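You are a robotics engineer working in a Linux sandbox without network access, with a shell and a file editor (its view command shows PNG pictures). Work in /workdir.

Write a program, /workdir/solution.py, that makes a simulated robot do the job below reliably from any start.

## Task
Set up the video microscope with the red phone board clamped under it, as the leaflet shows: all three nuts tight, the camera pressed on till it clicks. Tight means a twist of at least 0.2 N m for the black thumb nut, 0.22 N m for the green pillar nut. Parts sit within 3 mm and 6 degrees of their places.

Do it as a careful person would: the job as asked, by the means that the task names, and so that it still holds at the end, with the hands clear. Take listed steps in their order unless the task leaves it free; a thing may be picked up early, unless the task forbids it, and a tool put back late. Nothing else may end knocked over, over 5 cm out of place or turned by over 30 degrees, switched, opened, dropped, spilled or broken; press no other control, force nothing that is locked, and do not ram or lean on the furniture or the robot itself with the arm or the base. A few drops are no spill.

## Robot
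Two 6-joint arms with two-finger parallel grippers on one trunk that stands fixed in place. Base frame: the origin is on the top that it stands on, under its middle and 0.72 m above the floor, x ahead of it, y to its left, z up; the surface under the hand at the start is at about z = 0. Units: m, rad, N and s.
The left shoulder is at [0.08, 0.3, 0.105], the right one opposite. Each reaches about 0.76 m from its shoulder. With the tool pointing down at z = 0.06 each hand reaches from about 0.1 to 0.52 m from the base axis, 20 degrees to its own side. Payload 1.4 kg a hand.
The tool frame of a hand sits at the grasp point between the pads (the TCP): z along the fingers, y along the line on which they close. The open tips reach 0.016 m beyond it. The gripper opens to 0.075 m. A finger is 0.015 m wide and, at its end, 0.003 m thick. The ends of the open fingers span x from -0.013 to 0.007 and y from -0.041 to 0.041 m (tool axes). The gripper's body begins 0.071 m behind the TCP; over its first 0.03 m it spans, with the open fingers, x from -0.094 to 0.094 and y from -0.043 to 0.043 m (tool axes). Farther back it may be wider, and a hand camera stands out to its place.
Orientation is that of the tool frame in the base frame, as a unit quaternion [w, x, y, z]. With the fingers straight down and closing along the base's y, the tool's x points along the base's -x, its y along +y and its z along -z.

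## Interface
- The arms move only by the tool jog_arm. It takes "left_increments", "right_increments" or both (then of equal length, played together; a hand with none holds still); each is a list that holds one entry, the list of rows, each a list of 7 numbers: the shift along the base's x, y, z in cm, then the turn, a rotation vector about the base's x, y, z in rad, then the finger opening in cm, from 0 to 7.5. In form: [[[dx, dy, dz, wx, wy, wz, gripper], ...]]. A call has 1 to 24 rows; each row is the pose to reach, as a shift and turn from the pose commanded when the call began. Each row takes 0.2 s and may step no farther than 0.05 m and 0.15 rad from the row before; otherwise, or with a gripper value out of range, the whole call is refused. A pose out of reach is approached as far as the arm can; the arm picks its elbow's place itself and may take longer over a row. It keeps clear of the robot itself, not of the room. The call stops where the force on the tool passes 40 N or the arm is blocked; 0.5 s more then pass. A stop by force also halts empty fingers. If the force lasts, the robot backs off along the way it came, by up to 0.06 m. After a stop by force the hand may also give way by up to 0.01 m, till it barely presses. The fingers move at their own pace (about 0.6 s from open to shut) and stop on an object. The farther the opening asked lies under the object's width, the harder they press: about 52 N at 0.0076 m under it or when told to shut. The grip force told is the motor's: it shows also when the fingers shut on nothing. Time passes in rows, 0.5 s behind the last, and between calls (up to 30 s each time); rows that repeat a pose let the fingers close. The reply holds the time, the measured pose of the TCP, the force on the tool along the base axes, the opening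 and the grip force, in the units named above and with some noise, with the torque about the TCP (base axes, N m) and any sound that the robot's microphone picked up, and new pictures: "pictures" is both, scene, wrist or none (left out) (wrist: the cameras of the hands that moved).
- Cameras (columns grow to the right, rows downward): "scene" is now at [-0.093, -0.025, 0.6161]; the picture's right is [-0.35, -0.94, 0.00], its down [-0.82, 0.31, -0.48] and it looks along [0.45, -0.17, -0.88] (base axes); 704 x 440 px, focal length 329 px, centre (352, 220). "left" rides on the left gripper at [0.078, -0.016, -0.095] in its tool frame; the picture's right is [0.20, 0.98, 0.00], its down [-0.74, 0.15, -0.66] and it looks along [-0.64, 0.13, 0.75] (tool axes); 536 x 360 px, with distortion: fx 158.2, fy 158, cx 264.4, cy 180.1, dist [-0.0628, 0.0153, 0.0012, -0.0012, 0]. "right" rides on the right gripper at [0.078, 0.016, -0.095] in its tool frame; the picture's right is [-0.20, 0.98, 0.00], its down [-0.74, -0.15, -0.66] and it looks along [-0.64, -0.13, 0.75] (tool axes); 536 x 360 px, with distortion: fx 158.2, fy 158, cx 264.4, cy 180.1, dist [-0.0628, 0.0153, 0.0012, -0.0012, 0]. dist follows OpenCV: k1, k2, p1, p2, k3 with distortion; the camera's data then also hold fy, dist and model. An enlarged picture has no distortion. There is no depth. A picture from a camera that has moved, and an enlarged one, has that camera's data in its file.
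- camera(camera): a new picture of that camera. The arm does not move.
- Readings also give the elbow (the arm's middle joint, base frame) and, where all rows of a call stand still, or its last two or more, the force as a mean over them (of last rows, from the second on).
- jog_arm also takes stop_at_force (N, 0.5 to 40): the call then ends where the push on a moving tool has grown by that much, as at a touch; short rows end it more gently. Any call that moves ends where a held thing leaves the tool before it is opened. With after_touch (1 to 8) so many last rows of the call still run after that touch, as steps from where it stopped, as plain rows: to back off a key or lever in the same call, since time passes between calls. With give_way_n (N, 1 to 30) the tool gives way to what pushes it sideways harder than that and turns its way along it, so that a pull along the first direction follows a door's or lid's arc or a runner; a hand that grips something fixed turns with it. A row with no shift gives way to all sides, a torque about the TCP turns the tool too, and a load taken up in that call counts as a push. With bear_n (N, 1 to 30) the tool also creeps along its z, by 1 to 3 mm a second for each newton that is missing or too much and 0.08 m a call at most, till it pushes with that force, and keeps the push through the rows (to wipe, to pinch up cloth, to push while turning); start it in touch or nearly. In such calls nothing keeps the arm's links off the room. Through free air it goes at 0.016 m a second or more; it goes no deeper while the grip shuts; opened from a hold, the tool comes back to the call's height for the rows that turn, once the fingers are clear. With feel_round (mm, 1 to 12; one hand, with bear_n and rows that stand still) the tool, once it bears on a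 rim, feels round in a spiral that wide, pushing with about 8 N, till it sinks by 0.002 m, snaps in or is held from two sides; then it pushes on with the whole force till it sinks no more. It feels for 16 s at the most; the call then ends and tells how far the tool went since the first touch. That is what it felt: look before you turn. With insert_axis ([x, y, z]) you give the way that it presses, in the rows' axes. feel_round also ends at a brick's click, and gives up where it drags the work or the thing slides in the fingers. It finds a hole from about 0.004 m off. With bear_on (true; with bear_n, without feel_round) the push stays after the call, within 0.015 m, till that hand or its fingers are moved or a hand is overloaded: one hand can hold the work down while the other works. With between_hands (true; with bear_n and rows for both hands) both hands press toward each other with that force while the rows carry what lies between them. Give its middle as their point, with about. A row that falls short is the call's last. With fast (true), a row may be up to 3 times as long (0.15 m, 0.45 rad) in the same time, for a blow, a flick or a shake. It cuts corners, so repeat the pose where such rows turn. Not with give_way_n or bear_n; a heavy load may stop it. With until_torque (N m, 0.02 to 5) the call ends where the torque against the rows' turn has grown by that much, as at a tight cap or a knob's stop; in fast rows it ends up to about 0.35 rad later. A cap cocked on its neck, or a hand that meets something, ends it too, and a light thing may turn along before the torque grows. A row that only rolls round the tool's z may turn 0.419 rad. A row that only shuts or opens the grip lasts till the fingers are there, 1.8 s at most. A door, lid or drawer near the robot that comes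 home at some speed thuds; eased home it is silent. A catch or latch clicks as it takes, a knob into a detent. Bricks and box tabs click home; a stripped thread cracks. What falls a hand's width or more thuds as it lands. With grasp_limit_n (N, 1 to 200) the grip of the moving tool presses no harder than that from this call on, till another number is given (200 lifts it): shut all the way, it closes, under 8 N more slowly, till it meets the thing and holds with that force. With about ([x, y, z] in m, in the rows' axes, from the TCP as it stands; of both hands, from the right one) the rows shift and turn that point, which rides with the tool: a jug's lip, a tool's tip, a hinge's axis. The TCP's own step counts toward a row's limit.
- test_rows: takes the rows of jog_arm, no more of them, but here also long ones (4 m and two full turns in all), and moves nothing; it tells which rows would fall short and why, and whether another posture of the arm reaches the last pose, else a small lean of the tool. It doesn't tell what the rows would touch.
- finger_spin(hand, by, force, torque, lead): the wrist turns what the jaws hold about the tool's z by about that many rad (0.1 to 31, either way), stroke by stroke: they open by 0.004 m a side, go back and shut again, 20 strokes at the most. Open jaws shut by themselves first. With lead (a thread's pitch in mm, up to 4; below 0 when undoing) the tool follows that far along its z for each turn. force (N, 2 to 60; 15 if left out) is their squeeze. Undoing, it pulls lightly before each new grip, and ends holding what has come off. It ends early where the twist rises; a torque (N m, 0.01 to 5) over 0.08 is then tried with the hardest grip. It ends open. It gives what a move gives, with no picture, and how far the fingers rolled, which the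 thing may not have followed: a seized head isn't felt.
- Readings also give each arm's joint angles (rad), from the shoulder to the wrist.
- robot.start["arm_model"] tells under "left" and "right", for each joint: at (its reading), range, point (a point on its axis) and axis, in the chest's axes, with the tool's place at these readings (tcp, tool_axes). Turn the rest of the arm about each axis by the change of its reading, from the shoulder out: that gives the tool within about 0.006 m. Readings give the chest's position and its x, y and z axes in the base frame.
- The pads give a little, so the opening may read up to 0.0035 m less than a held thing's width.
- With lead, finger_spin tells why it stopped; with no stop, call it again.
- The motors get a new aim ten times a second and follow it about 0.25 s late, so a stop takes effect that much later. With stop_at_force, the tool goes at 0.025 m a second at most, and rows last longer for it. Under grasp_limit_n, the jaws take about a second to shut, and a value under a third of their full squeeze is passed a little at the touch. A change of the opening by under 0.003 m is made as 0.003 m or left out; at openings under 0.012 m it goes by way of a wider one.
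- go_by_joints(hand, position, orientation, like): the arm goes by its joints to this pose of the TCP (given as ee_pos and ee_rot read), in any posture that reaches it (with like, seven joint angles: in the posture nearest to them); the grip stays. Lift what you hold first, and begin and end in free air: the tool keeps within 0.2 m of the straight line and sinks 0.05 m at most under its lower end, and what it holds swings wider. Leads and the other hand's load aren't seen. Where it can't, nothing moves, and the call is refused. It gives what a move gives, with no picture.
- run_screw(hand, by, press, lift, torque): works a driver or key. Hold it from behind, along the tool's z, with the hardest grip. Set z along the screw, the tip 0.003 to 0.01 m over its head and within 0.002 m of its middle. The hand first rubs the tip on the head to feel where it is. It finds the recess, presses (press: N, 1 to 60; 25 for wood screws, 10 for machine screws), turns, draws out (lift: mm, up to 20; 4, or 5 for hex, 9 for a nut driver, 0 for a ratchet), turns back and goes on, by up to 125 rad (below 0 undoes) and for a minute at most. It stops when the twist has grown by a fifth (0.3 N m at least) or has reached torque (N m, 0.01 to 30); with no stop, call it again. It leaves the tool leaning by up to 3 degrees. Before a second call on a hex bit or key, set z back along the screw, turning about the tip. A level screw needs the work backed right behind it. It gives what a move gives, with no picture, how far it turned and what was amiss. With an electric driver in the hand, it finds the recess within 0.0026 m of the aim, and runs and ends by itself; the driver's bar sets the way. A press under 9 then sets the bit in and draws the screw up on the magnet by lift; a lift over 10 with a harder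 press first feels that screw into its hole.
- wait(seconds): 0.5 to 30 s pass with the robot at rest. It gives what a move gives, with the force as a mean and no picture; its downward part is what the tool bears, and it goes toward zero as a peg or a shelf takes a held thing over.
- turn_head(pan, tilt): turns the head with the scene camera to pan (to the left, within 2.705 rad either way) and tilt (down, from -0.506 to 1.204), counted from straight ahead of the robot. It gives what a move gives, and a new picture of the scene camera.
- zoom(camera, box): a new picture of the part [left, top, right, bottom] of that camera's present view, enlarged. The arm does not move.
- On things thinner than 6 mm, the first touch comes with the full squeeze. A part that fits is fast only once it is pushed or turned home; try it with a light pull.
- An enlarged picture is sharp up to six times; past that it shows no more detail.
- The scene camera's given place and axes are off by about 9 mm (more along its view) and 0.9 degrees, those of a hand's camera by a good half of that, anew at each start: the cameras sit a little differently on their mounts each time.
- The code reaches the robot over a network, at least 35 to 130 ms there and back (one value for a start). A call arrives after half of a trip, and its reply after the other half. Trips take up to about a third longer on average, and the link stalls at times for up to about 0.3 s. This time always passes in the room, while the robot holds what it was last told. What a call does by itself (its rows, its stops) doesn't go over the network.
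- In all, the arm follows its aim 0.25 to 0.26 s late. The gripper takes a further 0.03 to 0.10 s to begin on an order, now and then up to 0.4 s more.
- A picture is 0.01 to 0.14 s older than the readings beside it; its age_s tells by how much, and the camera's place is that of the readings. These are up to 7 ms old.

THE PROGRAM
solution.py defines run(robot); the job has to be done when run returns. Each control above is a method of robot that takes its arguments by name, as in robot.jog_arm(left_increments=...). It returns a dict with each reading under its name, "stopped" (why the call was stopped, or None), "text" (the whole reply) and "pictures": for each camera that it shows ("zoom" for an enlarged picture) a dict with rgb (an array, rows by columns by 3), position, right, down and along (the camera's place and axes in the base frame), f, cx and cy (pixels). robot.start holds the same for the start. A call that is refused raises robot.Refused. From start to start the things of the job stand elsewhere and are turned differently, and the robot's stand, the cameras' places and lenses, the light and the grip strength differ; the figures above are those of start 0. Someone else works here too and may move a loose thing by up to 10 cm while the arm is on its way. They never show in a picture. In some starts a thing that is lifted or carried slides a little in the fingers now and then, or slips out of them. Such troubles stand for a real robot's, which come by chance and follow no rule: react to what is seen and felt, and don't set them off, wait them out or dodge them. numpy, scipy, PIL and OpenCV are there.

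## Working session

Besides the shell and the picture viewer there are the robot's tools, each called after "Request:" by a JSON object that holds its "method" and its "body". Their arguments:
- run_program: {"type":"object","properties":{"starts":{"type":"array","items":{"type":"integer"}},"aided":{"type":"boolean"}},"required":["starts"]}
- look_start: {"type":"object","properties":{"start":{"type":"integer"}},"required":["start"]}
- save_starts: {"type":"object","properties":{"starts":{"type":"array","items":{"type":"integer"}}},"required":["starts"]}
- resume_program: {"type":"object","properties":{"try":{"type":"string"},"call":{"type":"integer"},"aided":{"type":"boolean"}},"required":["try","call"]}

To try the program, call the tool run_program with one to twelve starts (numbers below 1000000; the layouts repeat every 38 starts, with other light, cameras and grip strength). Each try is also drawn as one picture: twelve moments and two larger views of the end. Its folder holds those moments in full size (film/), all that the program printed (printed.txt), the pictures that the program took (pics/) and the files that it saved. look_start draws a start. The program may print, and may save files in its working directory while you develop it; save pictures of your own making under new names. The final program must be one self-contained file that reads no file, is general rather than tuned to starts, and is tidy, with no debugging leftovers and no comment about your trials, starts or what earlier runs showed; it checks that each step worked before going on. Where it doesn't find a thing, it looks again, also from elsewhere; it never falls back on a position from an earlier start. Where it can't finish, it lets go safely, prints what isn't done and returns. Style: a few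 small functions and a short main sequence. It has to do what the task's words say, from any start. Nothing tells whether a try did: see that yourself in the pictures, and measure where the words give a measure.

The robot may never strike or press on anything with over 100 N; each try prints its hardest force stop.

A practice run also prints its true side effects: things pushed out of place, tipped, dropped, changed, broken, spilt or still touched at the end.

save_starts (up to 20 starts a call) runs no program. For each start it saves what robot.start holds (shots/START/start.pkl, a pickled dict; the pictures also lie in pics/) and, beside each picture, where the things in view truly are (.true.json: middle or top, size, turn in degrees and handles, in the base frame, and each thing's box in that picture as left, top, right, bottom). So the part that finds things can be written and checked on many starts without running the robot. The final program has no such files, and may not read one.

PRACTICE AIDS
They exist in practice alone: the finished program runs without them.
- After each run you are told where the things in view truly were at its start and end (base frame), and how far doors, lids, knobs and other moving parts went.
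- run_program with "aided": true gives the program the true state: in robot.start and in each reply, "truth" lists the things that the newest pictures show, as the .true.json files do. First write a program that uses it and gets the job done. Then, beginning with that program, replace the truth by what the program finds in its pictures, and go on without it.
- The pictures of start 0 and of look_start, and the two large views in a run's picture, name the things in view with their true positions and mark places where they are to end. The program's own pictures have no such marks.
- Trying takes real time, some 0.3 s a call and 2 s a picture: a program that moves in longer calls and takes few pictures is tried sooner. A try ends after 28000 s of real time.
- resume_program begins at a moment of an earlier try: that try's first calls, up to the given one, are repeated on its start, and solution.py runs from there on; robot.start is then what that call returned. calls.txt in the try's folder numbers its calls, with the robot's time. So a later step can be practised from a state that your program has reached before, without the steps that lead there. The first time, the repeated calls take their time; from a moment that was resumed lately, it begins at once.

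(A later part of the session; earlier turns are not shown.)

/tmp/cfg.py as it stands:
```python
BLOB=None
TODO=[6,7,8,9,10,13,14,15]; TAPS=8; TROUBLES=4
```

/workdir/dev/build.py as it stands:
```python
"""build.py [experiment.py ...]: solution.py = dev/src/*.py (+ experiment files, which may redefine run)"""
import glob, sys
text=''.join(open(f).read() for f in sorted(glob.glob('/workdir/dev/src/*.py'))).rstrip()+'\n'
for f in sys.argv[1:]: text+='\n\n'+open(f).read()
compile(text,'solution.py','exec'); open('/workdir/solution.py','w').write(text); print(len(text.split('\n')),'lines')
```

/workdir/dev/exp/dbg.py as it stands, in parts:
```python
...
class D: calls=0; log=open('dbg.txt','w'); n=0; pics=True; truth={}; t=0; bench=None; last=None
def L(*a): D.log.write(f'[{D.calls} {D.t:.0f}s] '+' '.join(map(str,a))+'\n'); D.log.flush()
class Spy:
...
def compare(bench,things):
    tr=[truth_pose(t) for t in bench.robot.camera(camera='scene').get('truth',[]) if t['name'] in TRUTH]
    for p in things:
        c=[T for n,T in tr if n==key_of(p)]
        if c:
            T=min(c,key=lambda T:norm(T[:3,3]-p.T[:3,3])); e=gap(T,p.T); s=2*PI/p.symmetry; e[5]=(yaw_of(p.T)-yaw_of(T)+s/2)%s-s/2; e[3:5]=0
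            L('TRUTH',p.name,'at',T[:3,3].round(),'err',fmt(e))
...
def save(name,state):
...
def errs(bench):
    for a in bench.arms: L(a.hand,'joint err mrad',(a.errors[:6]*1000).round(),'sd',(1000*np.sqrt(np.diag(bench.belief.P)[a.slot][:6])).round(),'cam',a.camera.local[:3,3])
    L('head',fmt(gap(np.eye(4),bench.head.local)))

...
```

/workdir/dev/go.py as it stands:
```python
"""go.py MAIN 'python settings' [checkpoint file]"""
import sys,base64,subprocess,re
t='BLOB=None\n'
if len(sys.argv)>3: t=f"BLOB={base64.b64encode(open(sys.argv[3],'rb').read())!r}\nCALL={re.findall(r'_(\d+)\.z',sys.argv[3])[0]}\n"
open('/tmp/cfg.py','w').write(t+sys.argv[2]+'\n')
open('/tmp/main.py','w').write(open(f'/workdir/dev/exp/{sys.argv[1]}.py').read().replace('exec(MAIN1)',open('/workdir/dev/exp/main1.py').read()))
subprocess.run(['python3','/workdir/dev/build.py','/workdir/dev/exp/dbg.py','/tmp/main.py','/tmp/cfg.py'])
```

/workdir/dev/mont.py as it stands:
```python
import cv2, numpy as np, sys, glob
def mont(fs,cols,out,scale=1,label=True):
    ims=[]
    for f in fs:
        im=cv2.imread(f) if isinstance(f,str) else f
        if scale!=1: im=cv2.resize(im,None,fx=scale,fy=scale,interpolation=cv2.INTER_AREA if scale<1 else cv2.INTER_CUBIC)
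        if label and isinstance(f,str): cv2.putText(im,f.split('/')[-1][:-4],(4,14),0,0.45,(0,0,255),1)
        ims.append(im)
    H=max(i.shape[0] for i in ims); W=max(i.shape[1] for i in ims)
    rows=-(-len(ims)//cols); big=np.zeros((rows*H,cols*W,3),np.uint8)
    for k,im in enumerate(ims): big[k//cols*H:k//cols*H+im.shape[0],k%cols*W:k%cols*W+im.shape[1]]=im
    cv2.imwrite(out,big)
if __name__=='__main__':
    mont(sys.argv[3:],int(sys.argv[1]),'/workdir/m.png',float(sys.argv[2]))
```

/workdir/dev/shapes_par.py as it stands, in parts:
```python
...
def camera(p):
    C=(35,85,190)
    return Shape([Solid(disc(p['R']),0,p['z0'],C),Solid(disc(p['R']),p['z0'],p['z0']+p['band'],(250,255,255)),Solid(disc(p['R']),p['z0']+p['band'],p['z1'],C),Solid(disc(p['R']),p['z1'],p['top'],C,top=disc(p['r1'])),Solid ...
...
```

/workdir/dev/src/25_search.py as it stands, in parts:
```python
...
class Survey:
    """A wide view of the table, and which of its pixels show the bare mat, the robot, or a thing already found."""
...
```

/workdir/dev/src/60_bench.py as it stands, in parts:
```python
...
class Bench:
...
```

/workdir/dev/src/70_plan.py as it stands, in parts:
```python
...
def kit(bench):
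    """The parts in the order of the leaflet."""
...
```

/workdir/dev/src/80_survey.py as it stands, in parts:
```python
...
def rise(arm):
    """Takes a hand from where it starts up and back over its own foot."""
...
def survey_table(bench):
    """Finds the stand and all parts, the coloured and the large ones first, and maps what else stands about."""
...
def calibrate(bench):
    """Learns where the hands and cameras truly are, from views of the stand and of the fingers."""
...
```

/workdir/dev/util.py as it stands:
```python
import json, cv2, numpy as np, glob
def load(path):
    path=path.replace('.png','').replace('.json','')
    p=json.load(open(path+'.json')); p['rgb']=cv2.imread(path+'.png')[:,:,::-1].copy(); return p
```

View /workdir/m.png

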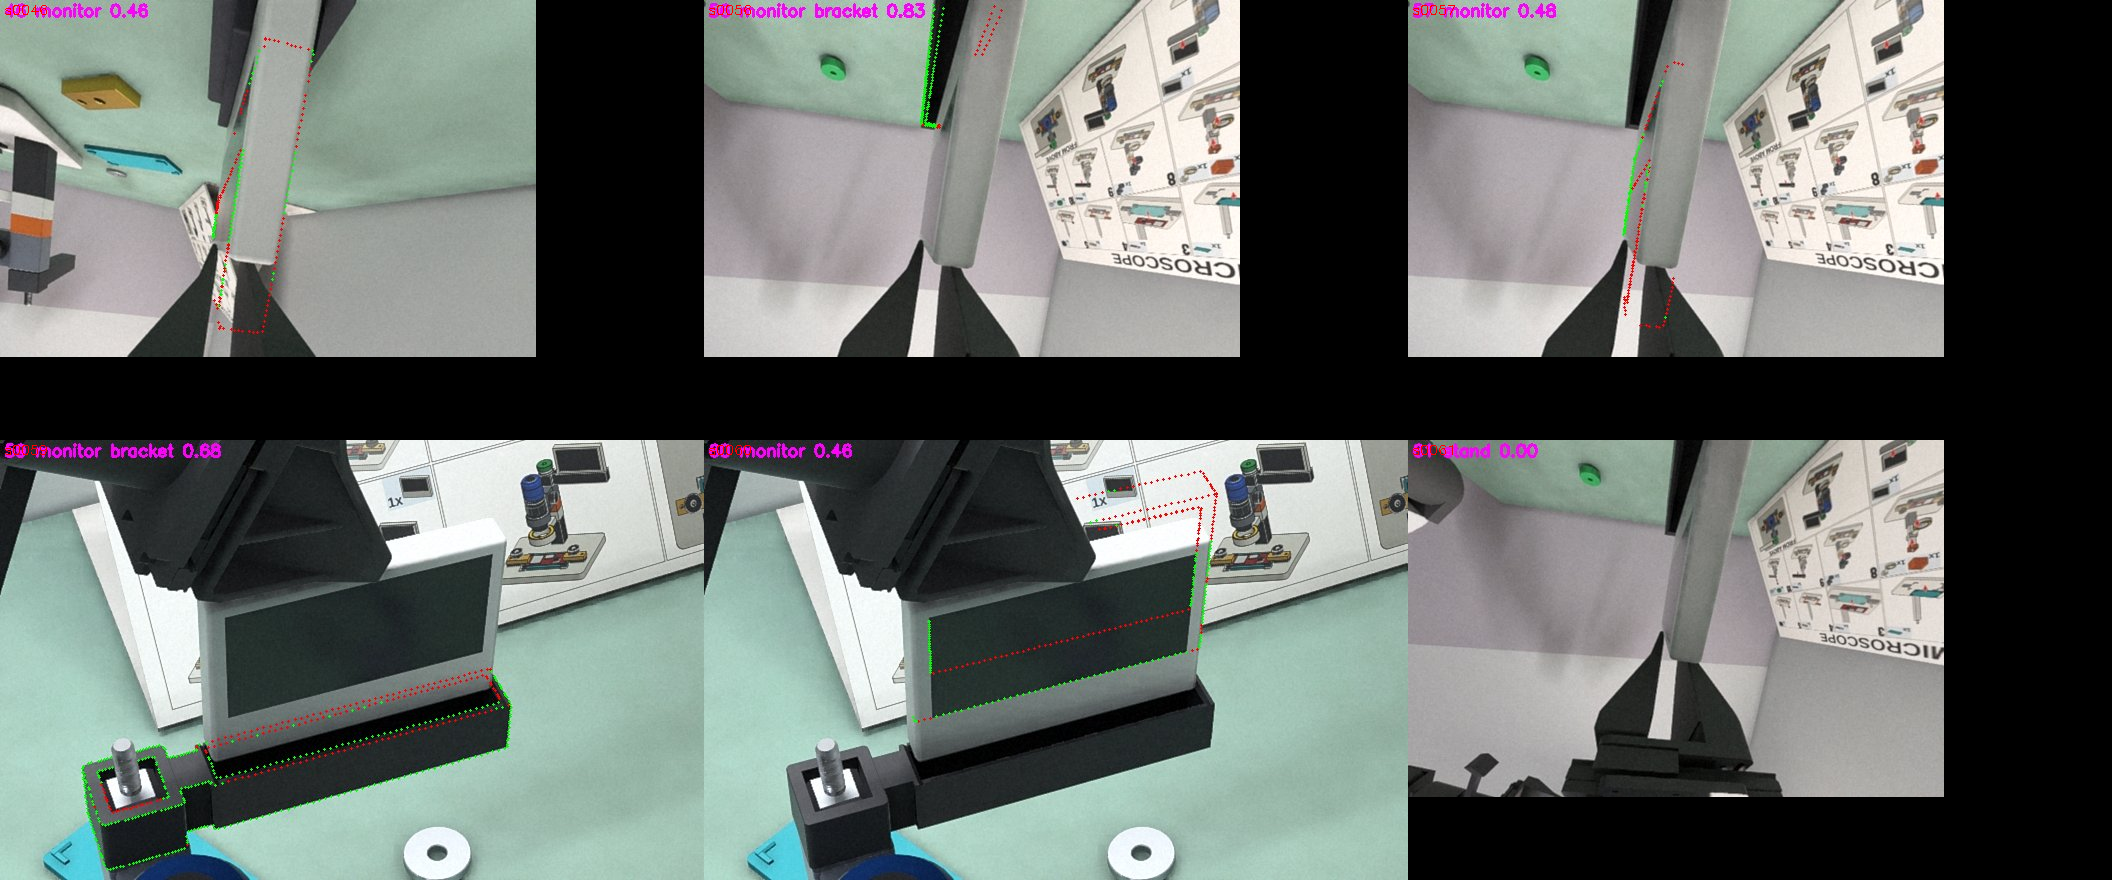

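```bash
cd /workdir
cat runs/033_start2/dbg.txt | cut -c1-150 | tail -22; ls runs/033_start2/pics | grep json | tr '\n' ' '; cat runs/033_start2/pics/006_zoom.json | head -c 900; echo; cat dev/t_find.py; cat dev/mock.py; cat dev/t_plan.py; cat dev/lib.py
```

```text
[22 18s]   find merit 0.71 [257.  61.  -1.]
[22 18s]   find merit 0.75 [257.  60.  -0.]
[22 18s] see#6 s right gold clamp: ok sc 0.99 n 69 moved (0.0 0.0 -0.0 | -0.0 -0.0 0.0) sd (0.3 0.2 0.5 | 0.2 0.2 0.4) px/mm 1.2
[22 18s]   find merit 0.52 [ 445. -183.    0.]
[22 18s]   find merit 0.59 [ 445. -182.    1.]
[22 18s] see#7 s green nut: ok sc 0.94 n 51 moved (-0.1 -0.3 0.1 | 0.0 0.0 -1.4) sd (0.5 0.3 0.5 | 0.2 0.2 5.3) px/mm 1.1
[22 18s]   find merit 0.57 [437. -80.  -0.]
[22 18s]   find merit 0.55 [437. -80.  -0.]
[22 18s] see#8 s orange spacer: ok sc 0.88 n 70 moved (-0.1 -0.1 -0.1 | 0.0 -0.0 0.1) sd (0.5 0.2 0.5 | 0.2 0.2 0.6) px/mm 1.1
[22 18s]   find merit 0.35 [ 156. -444.   -2.]
[22 18s]   find merit 0.44 [ 155. -443.   -1.]
[22 18s] see#9 s monitor bracket: ok sc 0.69 n 306 moved (-0.1 -0.4 0.0 | 0.2 0.2 -0.2) sd (0.4 0.5 0.6 | 0.2 0.2 0.3) px/mm 1.6
[22 18s]   find merit 0.08 [ 536. -323.    1.]
[22 18s]   find merit 0.01 [759. -27.   0.]
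[22 18s] ===== Traceback (most recent call last):
  File "solution.py", line 1831, in run
    survey_table(bench); calibrate(bench)
    ~~~~~~~~~~~~^^^^^^^
  File "solution.py", line 1412, in survey_table
    raise Trouble(f'the {thing.name} is not to be seen')
<run_path>.Trouble: the ring lamp is not to be seen

000_left.json 000_right.json 000_scene.json 007_scene.json 008_zoom.json 009_zoom.json 010_zoom.json 011_zoom.json 012_zoom.json 013_zoom.json 014_zoom.json 015_zoom.json 016_scene.json 017_zoom.json 018_zoom.json 019_zoom.json 020_zoom.json 021_zoom.json 022_zoom.json 023_zoom.json 024_zoom.json 
# offline survey on saved views: t_find.py runs/X ...
exec(open('/workdir/dev/lib.py').read())
os.chdir('/tmp'); exec(open('/workdir/dev/exp/dbg.py').read()); os.chdir('/workdir')
class Rob: pass
def offline(run):
    if os.path.exists(run+'/views.pkl'): o=pickle.load(open(run+'/views.pkl','rb')); truth=sum((v['truth'] for v in o),[]); flip=-1
    else: o=pickle.load(open(run+'/log.pkl','rb')); truth=o['truth']; o=o['views']; flip=1
    r=Rob(); r.start=pickle.load(open('/workdir/shots/0/start.pkl','rb')); b=Bench(r); stand,parts=kit(b); views=iter(o)
    for a,q in zip(b.arms,o[0]['q']): a.reading=a.aim=q
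    def mosaic(pan,pts):
        v=next(views); T=v['T']
        V=View(dict(rgb=cv2.imdecode(v['rgb'],1)[:,:,::flip],f=v['f'],cx=v['centre'][0]+.5,cy=v['centre'][1]+.5,position=T[:3,3]/1000,right=T[:3,0],down=T[:3,1],along=T[:3,2])); b.head.recall(V); return V
    b.head.mosaic=mosaic
    return b,stand,parts,[truth_pose(t) for t in truth if t['name'] in TRUTH]
if __name__=='__main__':
  for run in sys.argv[1:]:
    b,stand,parts,truth=offline(run); out=[]; S=[]; t0=time.time(); _spot=spot; merits=[]
    def find(self,*a,**k): m,f=_find(self,*a,**k); merits.append(m); return m,f
    Survey.find=find
    def spot2(bench,thing,surveys,*a,**k):
        merits.clear(); S[:]=surveys; ok=_spot(bench,thing,surveys,*a,**k); thing.merit=max(merits); thing.next=0
        if NEXT and ok and not (thing.name.startswith('left')): thing.next=max((b.head.recall(s.view),s.find(thing.shape,pose((0,0,thing.rest)),thing.symmetry,b.scene()+b.robot_bodies())[0])[1] for s in surveys)
        return True
    NEXT=os.environ.get('NEXT'); spot=spot2
    try: survey_table(b,stand)
    finally: spot=_spot
    for p in [stand]+parts:
        c=[T for n,T in truth if n==key_of(p)]; flag=''
        if not p.found: flag='!MISSED'
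        elif c:
            T=min(c,key=lambda T:norm(T[:3,3]-p.T[:3,3])); s=2*PI/p.symmetry; e=norm(T[:3,3]-p.T[:3,3]); y=math.degrees((yaw_of(p.T)-yaw_of(T)+s/2)%s-s/2)
            if e>28 or (abs(y)>5 and p.symmetry<9): flag=f'!BAD({e:.0f},{y:.0f})'
        else: flag='?'
        out.append(f'{key_of(p) or "stand"} {100*p.merit:.0f}'+(f'/{100*p.next:.0f}' if p.next>0.08 else '')+flag)
    print(run[5:],f'{time.time()-t0:.0f}s',', '.join(out),flush=True)
    ims=[]
    for s in S:
        b.head.recall(s.view); im=overlay(s.view,b.scene()); im[s.robot]//=2; im[s.mat&~s.robot,0]=0; ims.append(cv2.resize(im,None,fx=.35,fy=.35,interpolation=cv2.INTER_AREA))
    h=cv2.resize(np.clip(b.clutter.height*25,0,255).astype('u1')[::-1,::-1],None,fx=3,fy=3,interpolation=0); top=np.hstack(ims); bot=np.zeros((h.shape[0],top.shape[1],3),'u1'); bot[:,:h.shape[1]]=h[...,None]
    cv2.imwrite('m.png',np.vstack([top,bot]))
# offline bench from a saved start (no pictures used); stand from dev/stands.json
exec(open('/workdir/dev/truth.py').read())
NAMES={'teal cradle':'cradle','red phone board':'board','gold clamp':'clamp','thumb nut':'nut','long spacer':'long','ring lamp':'lamp','orange spacer':'short','focus arm':'focus','monitor bracket':'bracket','washer':'washer','green nut':'green','zoom lens':'lens','blue camera':'camera','monitor':'monitor','stand':'stand','monitor holder':'holder'}
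def short(p): return NAMES[p.name.replace('left ','').replace('right ','')]
class NoClutter:
    def distance(s,p): return np.full(len(p),100.)
class Rob: pass
def mock(n,standT):
    r=Rob(); r.start=pickle.load(open(f'/workdir/shots/{n}/start.pkl','rb')); b=Bench(r); b.clutter=NoClutter(); stand,parts=kit(b)
    for a in b.arms: a.reading=a.aim=PARKED.copy()
    T={}
    for f in glob.glob(f'/workdir/shots/{n}/pics/*.true.json'):
        for t in json.load(open(f))['things']:
            if t['name'] in TRUTH: T[t['name'],tuple(t['centre'])]=truth_pose(t)
    T=list(T.values()); stand.local=standT; stand.found=True
    for p in parts:
        for k,(nm,U) in enumerate(T):
            if nm==short(p): p.local=U; p.found=True; T.pop(k); break
    return b,stand,parts
exec(open('/workdir/dev/lib.py').read()); exec(open('/workdir/dev/mock.py').read())
import time
ST=json.load(open('dev/stands.json'))
for n in map(int,sys.argv[1:]):
    x,y,_=ST[str(n)]; b,stand,parts=mock(n,pose((x,y,0))); t0=time.time(); out=[]
    for p in parts:
        plans=seatings(b,p,p.seat); best=best_pick(b,p,plans) if p.found else None
        def d(pl): return f"{pl.arm.hand[0]}{p.pinches.index(pl.pinch)}t{math.degrees(math.asin(-pl.grasp[2,0])):.0f}"+(f"d{pl.drop:.0f}" if pl.drop else '')+f"={pl.cost:.1f}"
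        out.append(short(p)+':'+(d(best) if best else f'[NOPICK {d(plans[0])}]' if plans else '[NOSEAT]'))
        p.local=p.seat.T; p.found=True
    print(n,(x,y),f'{time.time()-t0:.0f}s',' '.join(out),flush=True)
import glob, pickle, json, sys, os
sys.path.insert(0,'/workdir/dev')
for _f in sorted(glob.glob('/workdir/dev/src/*.py')): exec(compile(open(_f).read(),_f,'exec'))
from mont import mont
from util import load
np.set_printoptions(precision=2,suppress=True,linewidth=170)
def overlay(view,items,others=(),up=1,gamma=1):
    im=np.clip(255*(np.clip(view.rgb,0,255)/255)**gamma,0,255).astype('u1')[:,:,::-1].copy()
    if up!=1: im=cv2.resize(im,None,fx=up,fy=up,interpolation=cv2.INTER_CUBIC)
    for k,(shape,T) in enumerate(items):
        e=Edges(view,shape,T,[it for j,it in enumerate(items) if j!=k]+list(others))
        if len(e.local)==0: continue
        px,off,w=e.peaks(T,5); good=(w*np.exp(-0.5*(off/1.3)**2)).max(1)>0.3
        for u,g in zip(px,good):
            u=(u+0.5)*up-0.5
            cv2.circle(im,(int(round(u[0])),int(round(u[1]))),0 if up==1 else 1,(0,255,0) if g else (0,0,255),-1)
    return im
def shift_search(view,shape,T,others=(),rng=40):
    e=Edges(view,shape,T,others,most=150); px,_=e.jacobian(T)
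    g=np.arange(-rng,rng+1,2.0); S=np.stack(np.meshgrid(g,g),-1).reshape(-1,2)
    r=e.response(px[:,None]+S[None],2.0,1.5); sc=(r*r/(1+r*r)).mean(0); return S[sc.argmax()],sc.max()
def bundle(make,par,obs,free,its=4,par_sig=2.0,reach=5,verbose=True):
    """obs: list of [views, T, prior, cov, others]; fits poses and parameters"""
    par=dict(par); par0=dict(par)
    for it in range(its):
        sh=make(par); D=[]
        for k in free:
            q=dict(par); q[k]+=1e-4; s2=make(q); D.append((s2.points-sh.points)/1e-4 if s2.points.shape==sh.points.shape else sh.points*0)
        D=np.array(D); n=len(free); H=np.eye(n)/par_sig**2; g=np.array([(par0[k]-par[k]) for k in free])/par_sig**2; sc=[]
        for o in obs:
            views,T,prior,cov,others=o
            f=refine(views[0],sh,T,prior,cov,others,(reach,)); o[1]=T=f.T; sc.append(f.score)
            A=np.zeros((6+n,6+n)); b=np.zeros(6+n); A[:6,:6]=np.linalg.inv(cov); b[:6]=A[:6,:6]@gap(T,prior)
            for v in views:
                e=Edges(v,sh,T,others,most=2000)
                if len(e.local)<6: continue
                px,off,w=e.peaks(T,reach+3); _,J=e.jacobian(T); sig=max(1.0,reach/2*0.7**it)
                like=w*np.exp(-0.5*(off/sig)**2); share=like/(like.sum(1,keepdims=True)+0.12)
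                Jp=np.einsum('ni,kni->nk',J[:,:3]@T[:3,:3],D[:,e.rows]); F=np.c_[J,Jp]
                A+=(F.T*share.sum(1))@F/2; b+=F.T@(share*off).sum(1)/2
            K=A[6:,:6]@np.linalg.inv(A[:6,:6]); H+=A[6:,6:]-K@A[:6,6:]; g+=b[6:]-K@b[:6]
        d=np.linalg.solve(H,g)
        for k,x in zip(free,d): par[k]+=x
    sd=np.sqrt(np.diag(np.linalg.inv(H)))
    if verbose: print(' '.join(f'{k}={par[k]:.2f}'+(f'({s:.1f})' if s>0.1 else '') for k,s in zip(free,sd)),'| scores',np.round(sc,2))
    return parcat: runs/033_start2/pics/006_zoom.json: No such file or directory
```

View /workdir/runs/033_start2/film.png

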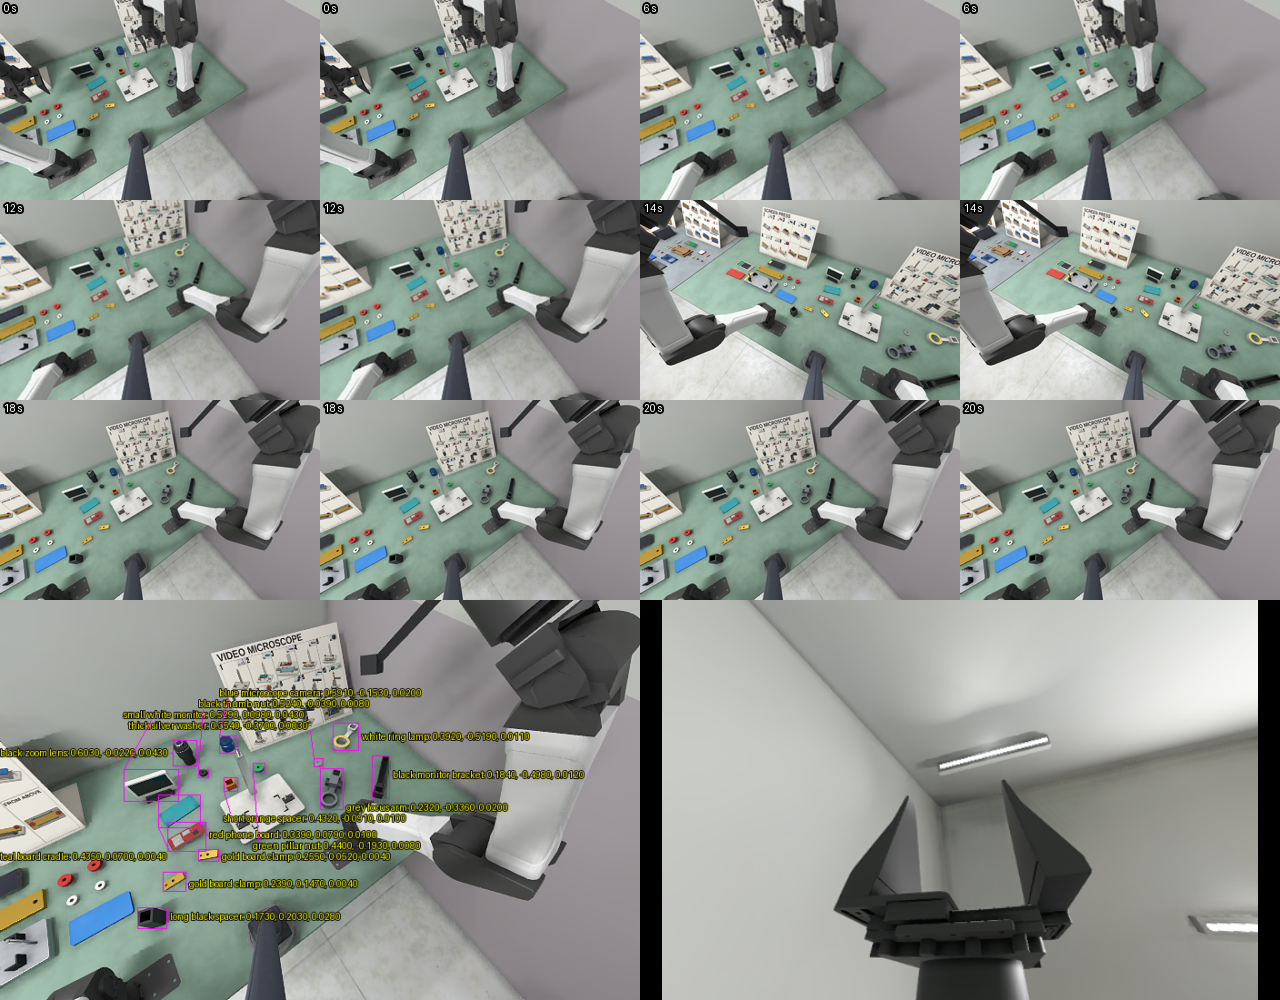

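```bash
cd /workdir && ls runs/*/views.pkl runs/*/log.pkl; cat dev/exp/e14.py; cat runs/033_start2/pics/008_zoom.json | head -c 700; echo; grep -v -e 'find merit' runs/033_start3/dbg.txt | tail -12 | cut -c1-200; du -sh runs; df -h /workdir | tail -1
```

```text
runs/008_start0/log.pkl
runs/009_start0/log.pkl
runs/011_start0/log.pkl
runs/013_start1/log.pkl
runs/014_start0/views.pkl
runs/015_start0/views.pkl
runs/016_start0/views.pkl
def run(robot):
    robot=Spy(robot); bench=Bench(robot); stand,parts=kit(bench)
    try:
        for a in bench.arms: rise(a)
        _S=Survey.__init__; out=[]
        def init(s,view,bodies):
            _S(s,view,bodies); out.append(dict(rgb=cv2.imencode('.jpg',view.rgb.astype('u1')[:,:,::-1],[1,97])[1],f=view.f,centre=view.centre,T=view.told,q=[a.q for a in bench.arms]))
            tr=robot.camera(camera='scene').get('truth',[]); out[-1]['truth']=tr; pickle.dump(out,open('views.pkl','wb'))
        Survey.__init__=init
        survey_table(bench,stand); errs(bench); compare(bench,parts)
        cv2.imwrite('clutter.png',np.clip(bench.clutter.height*25,0,255).astype('u1')[::-1,::-1])
        calibrate(bench,stand); errs(bench); compare(bench,parts)
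        save('cal',(bench,stand,parts))
    except Exception: L(traceback.format_exc()); print(traceback.format_exc()[-600:])
{"position": [-0.0928, 0.0367, 0.621], "right": [0.4789, -0.8779, 0.0], "down": [-0.7386, -0.4029, -0.5405], "along": [0.4745, 0.2588, -0.8414], "f": 796.8, "cx": 1032.5, "cy": 220.0, "age_s": 0.044}
    bench.travel(arm, q)
    ~~~~~~~~~~~~^^^^^^^^
  File "solution.py", line 1080, in travel
    arm.swing(*Route(self, arm, q).find())
    ~~~~~~~~~^^^^^^^^^^^^^^^^^^^^^^^^^^^^^
  File "solution.py", line 843, in swing
    self.send(path[1:])
    ~~~~~~~~~^^^^^^^^^^
  File "solution.py", line 822, in send
    raise Stopped(reply['stopped'] or 'a pose was out of reach')
<run_path>.Stopped: a pose was out of reach

759M	runs
/dev/vda        252G  2.3G   79G   3% /
```

```bash
cd /workdir && cat >> dev/exp/dbg.py <<'EOF'
_Survey=Survey.__init__; VIEWS=[]
def _init(s,camera,view,bodies):
    _Survey(s,camera,view,bodies); b=D.bench
    if b is None or not hasattr(b.robot,'camera'): return
    VIEWS.append(dict(cam=camera.name,rgb=cv2.imencode('.jpg',np.clip(view.rgb,0,255).astype('u1')[:,:,::-1],[1,97])[1],f=view.f,centre=view.centre,T=view.told,q=[a.q for a in b.arms],truth=b.robot.camera(camera=camera.name).get('truth',[])))
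    pickle.dump(VIEWS,open('views.pkl','wb'))
Survey.__init__=_init
L('WALL',time.strftime('%H:%M:%S'))
EOF
cat > dev/exp/e35.py <<'EOF'
_spot=spot
def spot(bench,thing,surveys):
    if not _spot(bench,thing,surveys): L('MISSED',thing.name)
    return True
def run(robot):
    robot=Spy(robot); D.pics=False
    try:
        D.bench=bench=Bench(robot); parts=kit(bench)
        for a in bench.arms: rise(a)
        survey_table(bench); L('WALL',time.strftime('%H:%M:%S')); calibrate(bench); errs(bench); compare(bench,parts); save('cal',(bench,bench.stand,parts))
    except Exception: L('=====',traceback.format_exc())
    L('WALL',time.strftime('%H:%M:%S'))
EOF
python3 dev/go.py e35 ''
```

```text
1821 lines
```

Request:
{"method": "run_program", "body": {"starts": [1,2,3,4,5,6,7,8,9,10], "aided": true}}

```text
start 1: the simulator could not run this start; take another

start 2: the program ran to its end; ended at 88 s after 53 calls; force stops 0; side effects: none; picture: runs/035_start2/film.png
truly, at the start (base frame, m): teal board cradle middle [0.435, 0.07, 0.004], turned -80.0 degrees; red phone board middle [0.339, 0.079, 0.01], turned -88.0 degrees; gold board clamp middle [0.255, 0.052, 0.004], turned 66.0 degrees; gold board clamp middle [0.239, 0.147, 0.004], turned 92.0 degrees; long black spacer middle [0.173, 0.203, 0.028], turned -18.0 degrees; short orange spacer middle [0.432, -0.091, 0.01], turned 176.0 degrees; white ring lamp middle [0.392, -0.519, 0.011], turned -158.0 degrees; grey focus arm middle [0.232, -0.336, 0.02], turned -142.0 degrees; black zoom lens middle [0.603, -0.022, 0.043], turned -57.0 degrees; black monitor bracket middle [0.184, -0.498, 0.012], turned -52.0 degrees; thick silver washer middle [0.354, -0.37, 0.003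], turned 11.0 degrees; small white monitor middle [0.529, 0.098, 0.043], turned -98.0 degrees; black thumb nut middle [0.59, 0.129, 0.008], turned -84.0 degrees; black thumb nut middle [0.524, -0.039, 0.008], turned -174.0 degrees; blue microscope camera middle [0.591, -0.153, 0.02], turned 60.0 degrees; green pillar nut middle [0.44, -0.193, 0.008], turned 7.0 degrees
truly, at the end (base frame, m): teal board cradle middle [0.435, 0.07, 0.004], turned -80.0 degrees; red phone board middle [0.339, 0.079, 0.01], turned -88.0 degrees; gold board clamp middle [0.255, 0.052, 0.004], turned 66.0 degrees; gold board clamp middle [0.239, 0.147, 0.004], turned 92.0 degrees; long black spacer middle [0.173, 0.203, 0.028], turned -18.0 degrees; short orange spacer middle [0.432, -0.091, 0.01], turned 176.0 degrees; white ring lamp middle [0.392, -0.519, 0.011], turned -158.0 degrees; grey focus arm middle [0.232, -0.336, 0.02], turned -142.0 degrees; black zoom lens middle [0.603, -0.022, 0.043], turned -57.0 degrees; thick silver washer middle [0.354, -0.37, 0.003], turned 11.0 degrees; small white monitor middle [0.529, 0.098, 0.043], turned -98.0 degrees; black thumb nut middle [0.59, 0.129, 0.008], turned -84.0 degrees; black thumb nut middle [0.524, -0.039, 0.008], turned -174.0 degrees; blue microscope camera middle [0.591, -0.153, 0.02], turned 60.0 degrees; green pillar nut middle [0.44, -0.193, 0.008], turned 7.0 degrees; microscope base middle [0.302, -0.135, 0.099], turned -90.0 degrees

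start 3: the program ran to its end; ended at 28 s after 28 calls; force stops 0; side effects: none; picture: runs/035_start3/film.png
truly, at the start (base frame, m): teal board cradle middle [0.152, 0.154, 0.004], turned 60.0 degrees; red phone board middle [0.444, 0.111, 0.01], turned -100.0 degrees; gold board clamp middle [0.163, -0.039, 0.004], turned 15.0 degrees; gold board clamp middle [0.167, 0.038, 0.004], turned -80.0 degrees; long black spacer middle [0.303, 0.232, 0.028], turned -64.0 degrees; short orange spacer middle [0.459, 0.253, 0.01], turned -35.0 degrees; white ring lamp middle [0.312, -0.235, 0.011], turned -90.0 degrees; grey focus arm middle [0.434, -0.439, 0.02], turned 99.0 degrees; black zoom lens middle [0.347, -0.317, 0.043], turned 166.0 degrees; black monitor bracket middle [0.218, -0.419, 0.012], turned -51.0 degrees; thick silver washer middle [0.129, -0.245, 0.003], turned -83.0 degrees; small white monitor middle [0.563, 0.016, 0.043], turned -120.0 degrees; black thumb nut middle [0.461, -0.007, 0.008], turned -79.0 degrees; black thumb nut middle [0.593, -0.09, 0.008], turned -147.0 degrees; blue microscope camera middle [0.473, -0.095, 0.02], turned -22.0 degrees; green pillar nut middle [0.429, -0.314, 0.008], turned -133.0 degrees
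truly, at the end (base frame, m): teal board cradle middle [0.152, 0.154, 0.004], turned 60.0 degrees; red phone board middle [0.444, 0.111, 0.01], turned -100.0 degrees; gold board clamp middle [0.163, -0.039, 0.004], turned 15.0 degrees; gold board clamp middle [0.167, 0.038, 0.004], turned -80.0 degrees; long black spacer middle [0.303, 0.232, 0.028], turned -64.0 degrees; short orange spacer middle [0.459, 0.253, 0.01], turned -35.0 degrees; white ring lamp middle [0.312, -0.235, 0.011], turned -90.0 degrees; grey focus arm middle [0.434, -0.439, 0.02], turned 99.0 degrees; black zoom lens middle [0.347, -0.317, 0.043], turned 166.0 degrees; black monitor bracket middle [0.218, -0.419, 0.012], turned -51.0 degrees; thick silver washer middle [0.129, -0.245, 0.003], turned -83.0 degrees; small white monitor middle [0.563, 0.016, 0.043], turned -120.0 degrees; black thumb nut middle [0.461, -0.007, 0.008], turned -79.0 degrees; black thumb nut middle [0.593, -0.09, 0.008], turned -147.0 degrees; blue microscope camera middle [0.473, -0.095, 0.02], turned -22.0 degrees; green pillar nut middle [0.429, -0.314, 0.008], turned -133.0 degrees

start 4: the simulator could not run this start; take another

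start 5: the program ran to its end; ended at 76 s after 56 calls; force stops 0; side effects: none; picture: runs/035_start5/film.png
truly, at the start (base frame, m): teal board cradle middle [0.151, 0.079, 0.004], turned -55.0 degrees; red phone board middle [0.293, 0.02, 0.01], turned -102.0 degrees; gold board clamp middle [0.339, 0.182, 0.004], turned 18.0 degrees; gold board clamp middle [0.268, 0.16, 0.004], turned 65.0 degrees; long black spacer middle [0.364, -0.037, 0.028], turned -120.0 degrees; short orange spacer middle [-0.014, -0.19, 0.01], turned -55.0 degrees; white ring lamp middle [0.284, -0.355, 0.011], turned -93.0 degrees; grey focus arm middle [0.107, -0.444, 0.02], turned -66.0 degrees; black zoom lens middle [0.239, -0.494, 0.043], turned -62.0 degrees; black monitor bracket middle [0.046, -0.559, 0.012], turned -177.0 degrees; thick silver washer middle [0.386, -0.229, 0.003], turned -61.0 degrees; small white monitor middle [0.419, 0.057, 0.043], turned -51.0 degrees; black thumb nut middle [0.351, -0.174, 0.008], turned -51.0 degrees; black thumb nut middle [0.003, -0.078, 0.008], turned 157.0 degrees; blue microscope camera middle [0.394, -0.47, 0.02], turned -133.0 degrees; green pillar nut middle [0.28, -0.607, 0.008], turned 27.0 degrees
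truly, at the end (base frame, m): teal board cradle middle [0.151, 0.079, 0.004], turned -55.0 degrees; red phone board middle [0.293, 0.02, 0.01], turned -102.0 degrees; gold board clamp middle [0.339, 0.182, 0.004], turned 18.0 degrees; gold board clamp middle [0.268, 0.16, 0.004], turned 65.0 degrees; long black spacer middle [0.364, -0.037, 0.028], turned -120.0 degrees; short orange spacer middle [-0.014, -0.19, 0.01], turned -55.0 degrees; white ring lamp middle [0.284, -0.355, 0.011], turned -93.0 degrees; grey focus arm middle [0.107, -0.444, 0.02], turned -66.0 degrees; black zoom lens middle [0.239, -0.494, 0.043], turned -62.0 degrees; black monitor bracket middle [0.046, -0.559, 0.012], turned -177.0 degrees; thick silver washer middle [0.386, -0.229, 0.003], turned -61.0 degrees; small white monitor middle [0.419, 0.057, 0.043], turned -51.0 degrees; black thumb nut middle [0.351, -0.174, 0.008], turned -51.0 degrees; black thumb nut middle [0.003, -0.078, 0.008], turned 157.0 degrees; blue microscope camera middle [0.394, -0.47, 0.02], turned -133.0 degrees; green pillar nut middle [0.28, -0.607, 0.008], turned 27.0 degrees

start 6: the program ran to its end; ended at 84 s after 56 calls; force stops 0; side effects: none; picture: runs/035_start6/film.png
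truly, at the start (base frame, m): teal board cradle middle [0.45, -0.11, 0.004], turned 111.0 degrees; red phone board middle [0.397, 0.106, 0.01], turned -98.0 degrees; gold board clamp middle [0.282, 0.254, 0.004], turned 11.0 degrees; gold board clamp middle [0.667, 0.079, 0.004], turned -62.0 degrees; long black spacer middle [0.491, 0.193, 0.028], turned -161.0 degrees; short orange spacer middle [0.416, 0.248, 0.01], turned -81.0 degrees; white ring lamp middle [0.312, -0.235, 0.011], turned -90.0 degrees; grey focus arm middle [0.339, -0.346, 0.02], turned 25.0 degrees; black zoom lens middle [0.477, -0.471, 0.043], turned 1.0 degrees; black monitor bracket middle [0.181, -0.476, 0.012], turned 22.0 degrees; thick silver washer middle [0.422, -0.014, 0.003], turned -108.0 degrees; small white monitor middle [0.515, 0.068, 0.043], turned -106.0 degrees; black thumb nut middle [0.287, 0.197, 0.008], turned 168.0 degrees; black thumb nut middle [0.585, 0.113, 0.008], turned -118.0 degrees; blue microscope camera middle [0.443, -0.3, 0.02], turned -179.0 degrees; green pillar nut middle [0.432, -0.234, 0.008], turned 138.0 degrees
truly, at the end (base frame, m): teal board cradle middle [0.45, -0.11, 0.004], turned 111.0 degrees; red phone board middle [0.397, 0.106, 0.01], turned -98.0 degrees; gold board clamp middle [0.282, 0.254, 0.004], turned 11.0 degrees; gold board clamp middle [0.667, 0.079, 0.004], turned -62.0 degrees; long black spacer middle [0.491, 0.193, 0.028], turned -161.0 degrees; short orange spacer middle [0.416, 0.248, 0.01], turned -81.0 degrees; white ring lamp middle [0.312, -0.235, 0.011], turned -90.0 degrees; grey focus arm middle [0.339, -0.346, 0.02], turned 25.0 degrees; black monitor bracket middle [0.181, -0.476, 0.012], turned 22.0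 degrees; thick silver washer middle [0.422, -0.014, 0.003], turned -108.0 degrees; small white monitor middle [0.515, 0.068, 0.043], turned -106.0 degrees; black thumb nut middle [0.287, 0.197, 0.008], turned 168.0 degrees; black thumb nut middle [0.585, 0.113, 0.008], turned -118.0 degrees; blue microscope camera middle [0.443, -0.3, 0.02], turned -179.0 degrees; green pillar nut middle [0.432, -0.234, 0.008], turned 138.0 degrees; microscope base middle [0.302, -0.085, 0.099], turned -90.0 degrees

start 7: the program did not end by itself; ended at 22 s after 26 calls; force stops 0; side effects: none; picture: runs/035_start7/film.png
truly, at the start (base frame, m): teal board cradle middle [0.125, -0.123, 0.004], turned 74.0 degrees; red phone board middle [0.356, 0.034, 0.01], turned -75.0 degrees; gold board clamp middle [0.129, -0.021, 0.004], turned -63.0 degrees; gold board clamp middle [0.199, -0.027, 0.004], turned -6.0 degrees; long black spacer middle [0.447, 0.023, 0.028], turned -26.0 degrees; short orange spacer middle [0.227, 0.035, 0.01], turned 128.0 degrees; white ring lamp middle [0.466, -0.226, 0.011], turned -13.0 degrees; grey focus arm middle [0.324, -0.348, 0.02], turned -69.0 degrees; black zoom lens middle [0.46, -0.394, 0.043], turned 160.0 degrees; black monitor bracket middle [0.171, -0.45, 0.012], turned -17.0 degrees; thick silver washer middle [0.162, -0.28, 0.003], turned -14.0 degrees; small white monitor middle [0.598, -0.114, 0.043], turned -68.0 degrees; black thumb nut middle [0.501, -0.09, 0.008], turned 45.0 degrees; black thumb nut middle [0.384, 0.19, 0.008], turned -174.0 degrees; blue microscope camera middle [0.472, -0.496, 0.02], turned 159.0 degrees; green pillar nut middle [0.262, -0.552, 0.008], turned -15.0 degrees
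truly, at the end (base frame, m): teal board cradle middle [0.125, -0.123, 0.004], turned 74.0 degrees; red phone board middle [0.356, 0.034, 0.01], turned -75.0 degrees; gold board clamp middle [0.129, -0.021, 0.004], turned -63.0 degrees; gold board clamp middle [0.199, -0.027, 0.004], turned -6.0 degrees; long black spacer middle [0.447, 0.023, 0.028], turned -26.0 degrees; short orange spacer middle [0.227, 0.035, 0.01], turned 128.0 degrees; white ring lamp middle [0.466, -0.226, 0.011], turned -13.0 degrees; grey focus arm middle [0.324, -0.348, 0.02], turned -69.0 degrees; black zoom lens middle [0.46, -0.394, 0.043], turned 160.0 degrees; black monitor bracket middle [0.171, -0.45, 0.012], turned -17.0 degrees; thick silver washer middle [0.162, -0.28, 0.003], turned -14.0 degrees; small white monitor middle [0.598, -0.114, 0.043], turned -68.0 degrees; black thumb nut middle [0.501, -0.09, 0.008], turned 45.0 degrees; black thumb nut middle [0.384, 0.19, 0.008], turned -174.0 degrees; blue microscope camera middle [0.472, -0.496, 0.02], turned 159.0 degrees; green pillar nut middle [0.262, -0.552, 0.008], turned -15.0 degrees

start 8: the program ran to its end; ended at 89 s after 56 calls; force stops 0; side effects: none; picture: runs/035_start8/film.png
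truly, at the start (base frame, m): teal board cradle middle [0.435, -0.022, 0.004], turned 82.0 degrees; red phone board middle [0.343, 0.107, 0.01], turned -93.0 degrees; gold board clamp middle [0.611, 0.158, 0.004], turned 170.0 degrees; gold board clamp middle [0.208, 0.109, 0.004], turned -48.0 degrees; long black spacer middle [0.41, 0.082, 0.028], turned 127.0 degrees; short orange spacer middle [0.492, -0.187, 0.01], turned -159.0 degrees; white ring lamp middle [0.363, -0.239, 0.011], turned -87.0 degrees; grey focus arm middle [0.285, -0.318, 0.02], turned -87.0 degrees; black zoom lens middle [0.526, -0.073, 0.043], turned 147.0 degrees; black monitor bracket middle [0.327, -0.43, 0.012], turned -169.0 degrees; thick silver washer middle [0.603, 0.092, 0.003], turned 43.0 degrees; small white monitor middle [0.534, 0.098, 0.043], turned -95.0 degrees; black thumb nut middle [0.14, 0.152, 0.008], turned 176.0 degrees; black thumb nut middle [0.384, 0.23, 0.008], turned 109.0 degrees; blue microscope camera middle [0.412, -0.347, 0.02], turned -76.0 degrees; green pillar nut middle [0.423, -0.146, 0.008], turned 108.0 degrees
truly, at the end (base frame, m): teal board cradle middle [0.435, -0.022, 0.004], turned 82.0 degrees; red phone board middle [0.343, 0.107, 0.01], turned -93.0 degrees; gold board clamp middle [0.208, 0.109, 0.004], turned -48.0 degrees; long black spacer middle [0.41, 0.082, 0.028], turned 127.0 degrees; short orange spacer middle [0.492, -0.187, 0.01], turned -159.0 degrees; white ring lamp middle [0.363, -0.239, 0.011], turned -87.0 degrees; grey focus arm middle [0.285, -0.318, 0.02], turned -87.0 degrees; black zoom lens middle [0.526, -0.073, 0.043], turned 147.0 degrees; black monitor bracket middle [0.327, -0.43, 0.012], turned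 -169.0 degrees; thick silver washer middle [0.603, 0.092, 0.003], turned 43.0 degrees; small white monitor middle [0.534, 0.098, 0.043], turned -95.0 degrees; black thumb nut middle [0.14, 0.152, 0.008], turned 176.0 degrees; black thumb nut middle [0.384, 0.23, 0.008], turned 109.0 degrees; green pillar nut middle [0.423, -0.146, 0.008], turned 108.0 degrees; microscope base middle [0.302, -0.085, 0.099], turned -90.0 degrees; monitor rest middle [0.534, 0.098, 0.009], turned -95.0 degrees

start 9: the program ran to its end; ended at 70 s after 54 calls; force stops 0; side effects: none; picture: runs/035_start9/film.png
truly, at the start (base frame, m): teal board cradle middle [0.468, -0.009, 0.004], turned -37.0 degrees; red phone board middle [0.306, 0.141, 0.01], turned -61.0 degrees; gold board clamp middle [0.332, 0.272, 0.004], turned 118.0 degrees; gold board clamp middle [0.21, 0.062, 0.004], turned 48.0 degrees; long black spacer middle [0.066, 0.164, 0.028], turned 148.0 degrees; short orange spacer middle [0.587, 0.029, 0.01], turned 42.0 degrees; white ring lamp middle [0.461, -0.217, 0.011], turned -3.0 degrees; grey focus arm middle [0.263, -0.315, 0.02], turned -82.0 degrees; black zoom lens middle [0.359, -0.405, 0.043], turned 23.0 degrees; black monitor bracket middle [0.237, -0.502, 0.012], turned -89.0 degrees; thick silver washer middle [0.365, -0.251, 0.003], turned 118.0 degrees; small white monitor middle [0.53, 0.12, 0.043], turned -61.0 degrees; black thumb nut middle [0.421, 0.107, 0.008], turned 2.0 degrees; black thumb nut middle [0.052, 0.103, 0.008], turned -128.0 degrees; blue microscope camera middle [0.413, -0.491, 0.02], turned 25.0 degrees; green pillar nut middle [0.184, -0.231, 0.008], turned -100.0 degrees
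truly, at the end (base frame, m): teal board cradle middle [0.468, -0.009, 0.004], turned -37.0 degrees; red phone board middle [0.306, 0.141, 0.01], turned -61.0 degrees; gold board clamp middle [0.332, 0.272, 0.004], turned 118.0 degrees; gold board clamp middle [0.21, 0.062, 0.004], turned 48.0 degrees; long black spacer middle [0.066, 0.164, 0.028], turned 148.0 degrees; short orange spacer middle [0.587, 0.029, 0.01], turned 42.0 degrees; white ring lamp middle [0.461, -0.217, 0.011], turned -3.0 degrees; grey focus arm middle [0.263, -0.315, 0.02], turned -82.0 degrees; black zoom lens middle [0.359, -0.405, 0.043], turned 23.0 degrees; thick silver washer middle [0.365, -0.251, 0.003], turned 118.0 degrees; small white monitor middle [0.53, 0.12, 0.043], turned -61.0 degrees; black thumb nut middle [0.421, 0.107, 0.008], turned 2.0 degrees; black thumb nut middle [0.052, 0.103, 0.008], turned -128.0 degrees; green pillar nut middle [0.184, -0.231, 0.008], turned -100.0 degrees; microscope base middle [0.302, -0.085, 0.099], turned -90.0 degrees; phone board rest middle [0.306, 0.141, 0.004], turned -61.0 degrees

start 10: the simulator could not run this start; take another
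```

```bash
cd /workdir; for r in runs/035_*; do echo $r $(grep WALL $r/dbg.txt | cut -d' ' -f2,4 | tr '\n' ' '); grep -e MISSED -e TEXT -e 'Trouble:' -e 'Stopped:' -e 'Error' -e ': NO' $r/dbg.txt | cut -c1-250; done
```

```text
runs/035_start1 0s] 01:20:28
[26 19s] see#4 s blue camera: NO sc 0.00 n 0 moved (0.0 0.0 0.0 | 0.0 0.0 0.0) sd (0.7 0.9 0.7 | 0.2 0.2 1.7) px/mm 2.0
runs/035_start10 0s] 01:20:29
runs/035_start2 0s] 01:20:58 18s] 01:31:34 87s] 01:32:10
[24 18s] MISSED ring lamp
[24 18s] MISSED right thumb nut
runs/035_start3 0s] 01:20:41 20s] 01:31:28 28s] 01:31:33
[28 28s] TEXT jog_arm ["left hand out of reach, approached as far as the arm can: row 3 (row 3: the arm can't take that pose from this posture; short by 0.021 m and 0.07 rad)"]
<run_path>.Stopped: a pose was out of reach
runs/035_start4 0s] 01:20:27
[26 18s] MISSED green nut
runs/035_start5 0s] 01:20:49 20s] 01:31:34 75s] 01:32:06
[26 20s] see#4 s blue camera: NO sc 0.00 n 0 moved (0.0 0.0 0.0 | 0.0 0.0 0.0) sd (0.6 0.6 0.6 | 0.2 0.2 1.2) px/mm 1.7
[26 20s] see#7 s green nut: NO sc 0.00 n 0 moved (0.0 0.0 0.0 | 0.0 0.0 0.0) sd (0.4 0.6 0.7 | 0.2 0.2 3.7) px/mm 2.0
[26 20s] see#8 s orange spacer: NO sc 0.00 n 0 moved (0.0 0.0 0.0 | 0.0 0.0 0.0) sd (0.3 0.3 0.5 | 0.2 0.2 0.4) px/mm 2.1
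[26 20s] see#9 s monitor bracket: NO sc 0.00 n 0 moved (0.0 0.0 0.0 | 0.0 0.0 0.0) sd (0.3 0.5 0.7 | 0.2 0.2 0.3) px/mm 2.5
[26 20s] see#11 s focus arm: NO sc 0.00 n 0 moved (0.0 0.0 0.0 | 0.0 0.0 0.0) sd (0.3 0.4 0.4 | 0.2 0.2 0.3) px/mm 2.2
[26 20s] see#13 s zoom lens: NO sc 0.00 n 0 moved (0.0 0.0 0.0 | 0.0 0.0 0.0) sd (0.3 0.4 0.4 | 0.2 0.2 2.5) px/mm 2.1
[26 20s] see#15 s washer: NO sc 1.00 n 8 moved (0.0 -0.3 0.0 | 0.0 -0.0 -1.6) sd (0.3 0.2 0.4 | 0.2 0.2 2.3) px/mm 1.3
runs/035_start6 0s] 01:20:51 19s] 01:31:32 82s] 01:32:08
[26 19s] MISSED monitor bracket
[26 19s] MISSED right thumb nut
runs/035_start7 0s] 01:20:21
runs/035_start8 0s] 01:20:59 19s] 01:31:39 88s] 01:32:14
[26 19s] see#6 s right gold clamp: NO sc 0.00 n 0 moved (0.0 0.0 0.0 | 0.0 0.0 0.0) sd (0.5 0.6 0.7 | 0.2 0.2 0.6) px/mm 2.2
[26 19s] see#9 s monitor bracket: NO sc 0.00 n 0 moved (0.0 0.0 0.0 | 0.0 0.0 0.0) sd (0.4 0.4 0.5 | 0.2 0.2 0.3) px/mm 1.8
[26 19s] MISSED washer
runs/035_start9 0s] 01:20:43 18s] 01:31:27 70s] 01:32:04
[24 18s] MISSED monitor bracket
[24 18s] MISSED ring lamp
```

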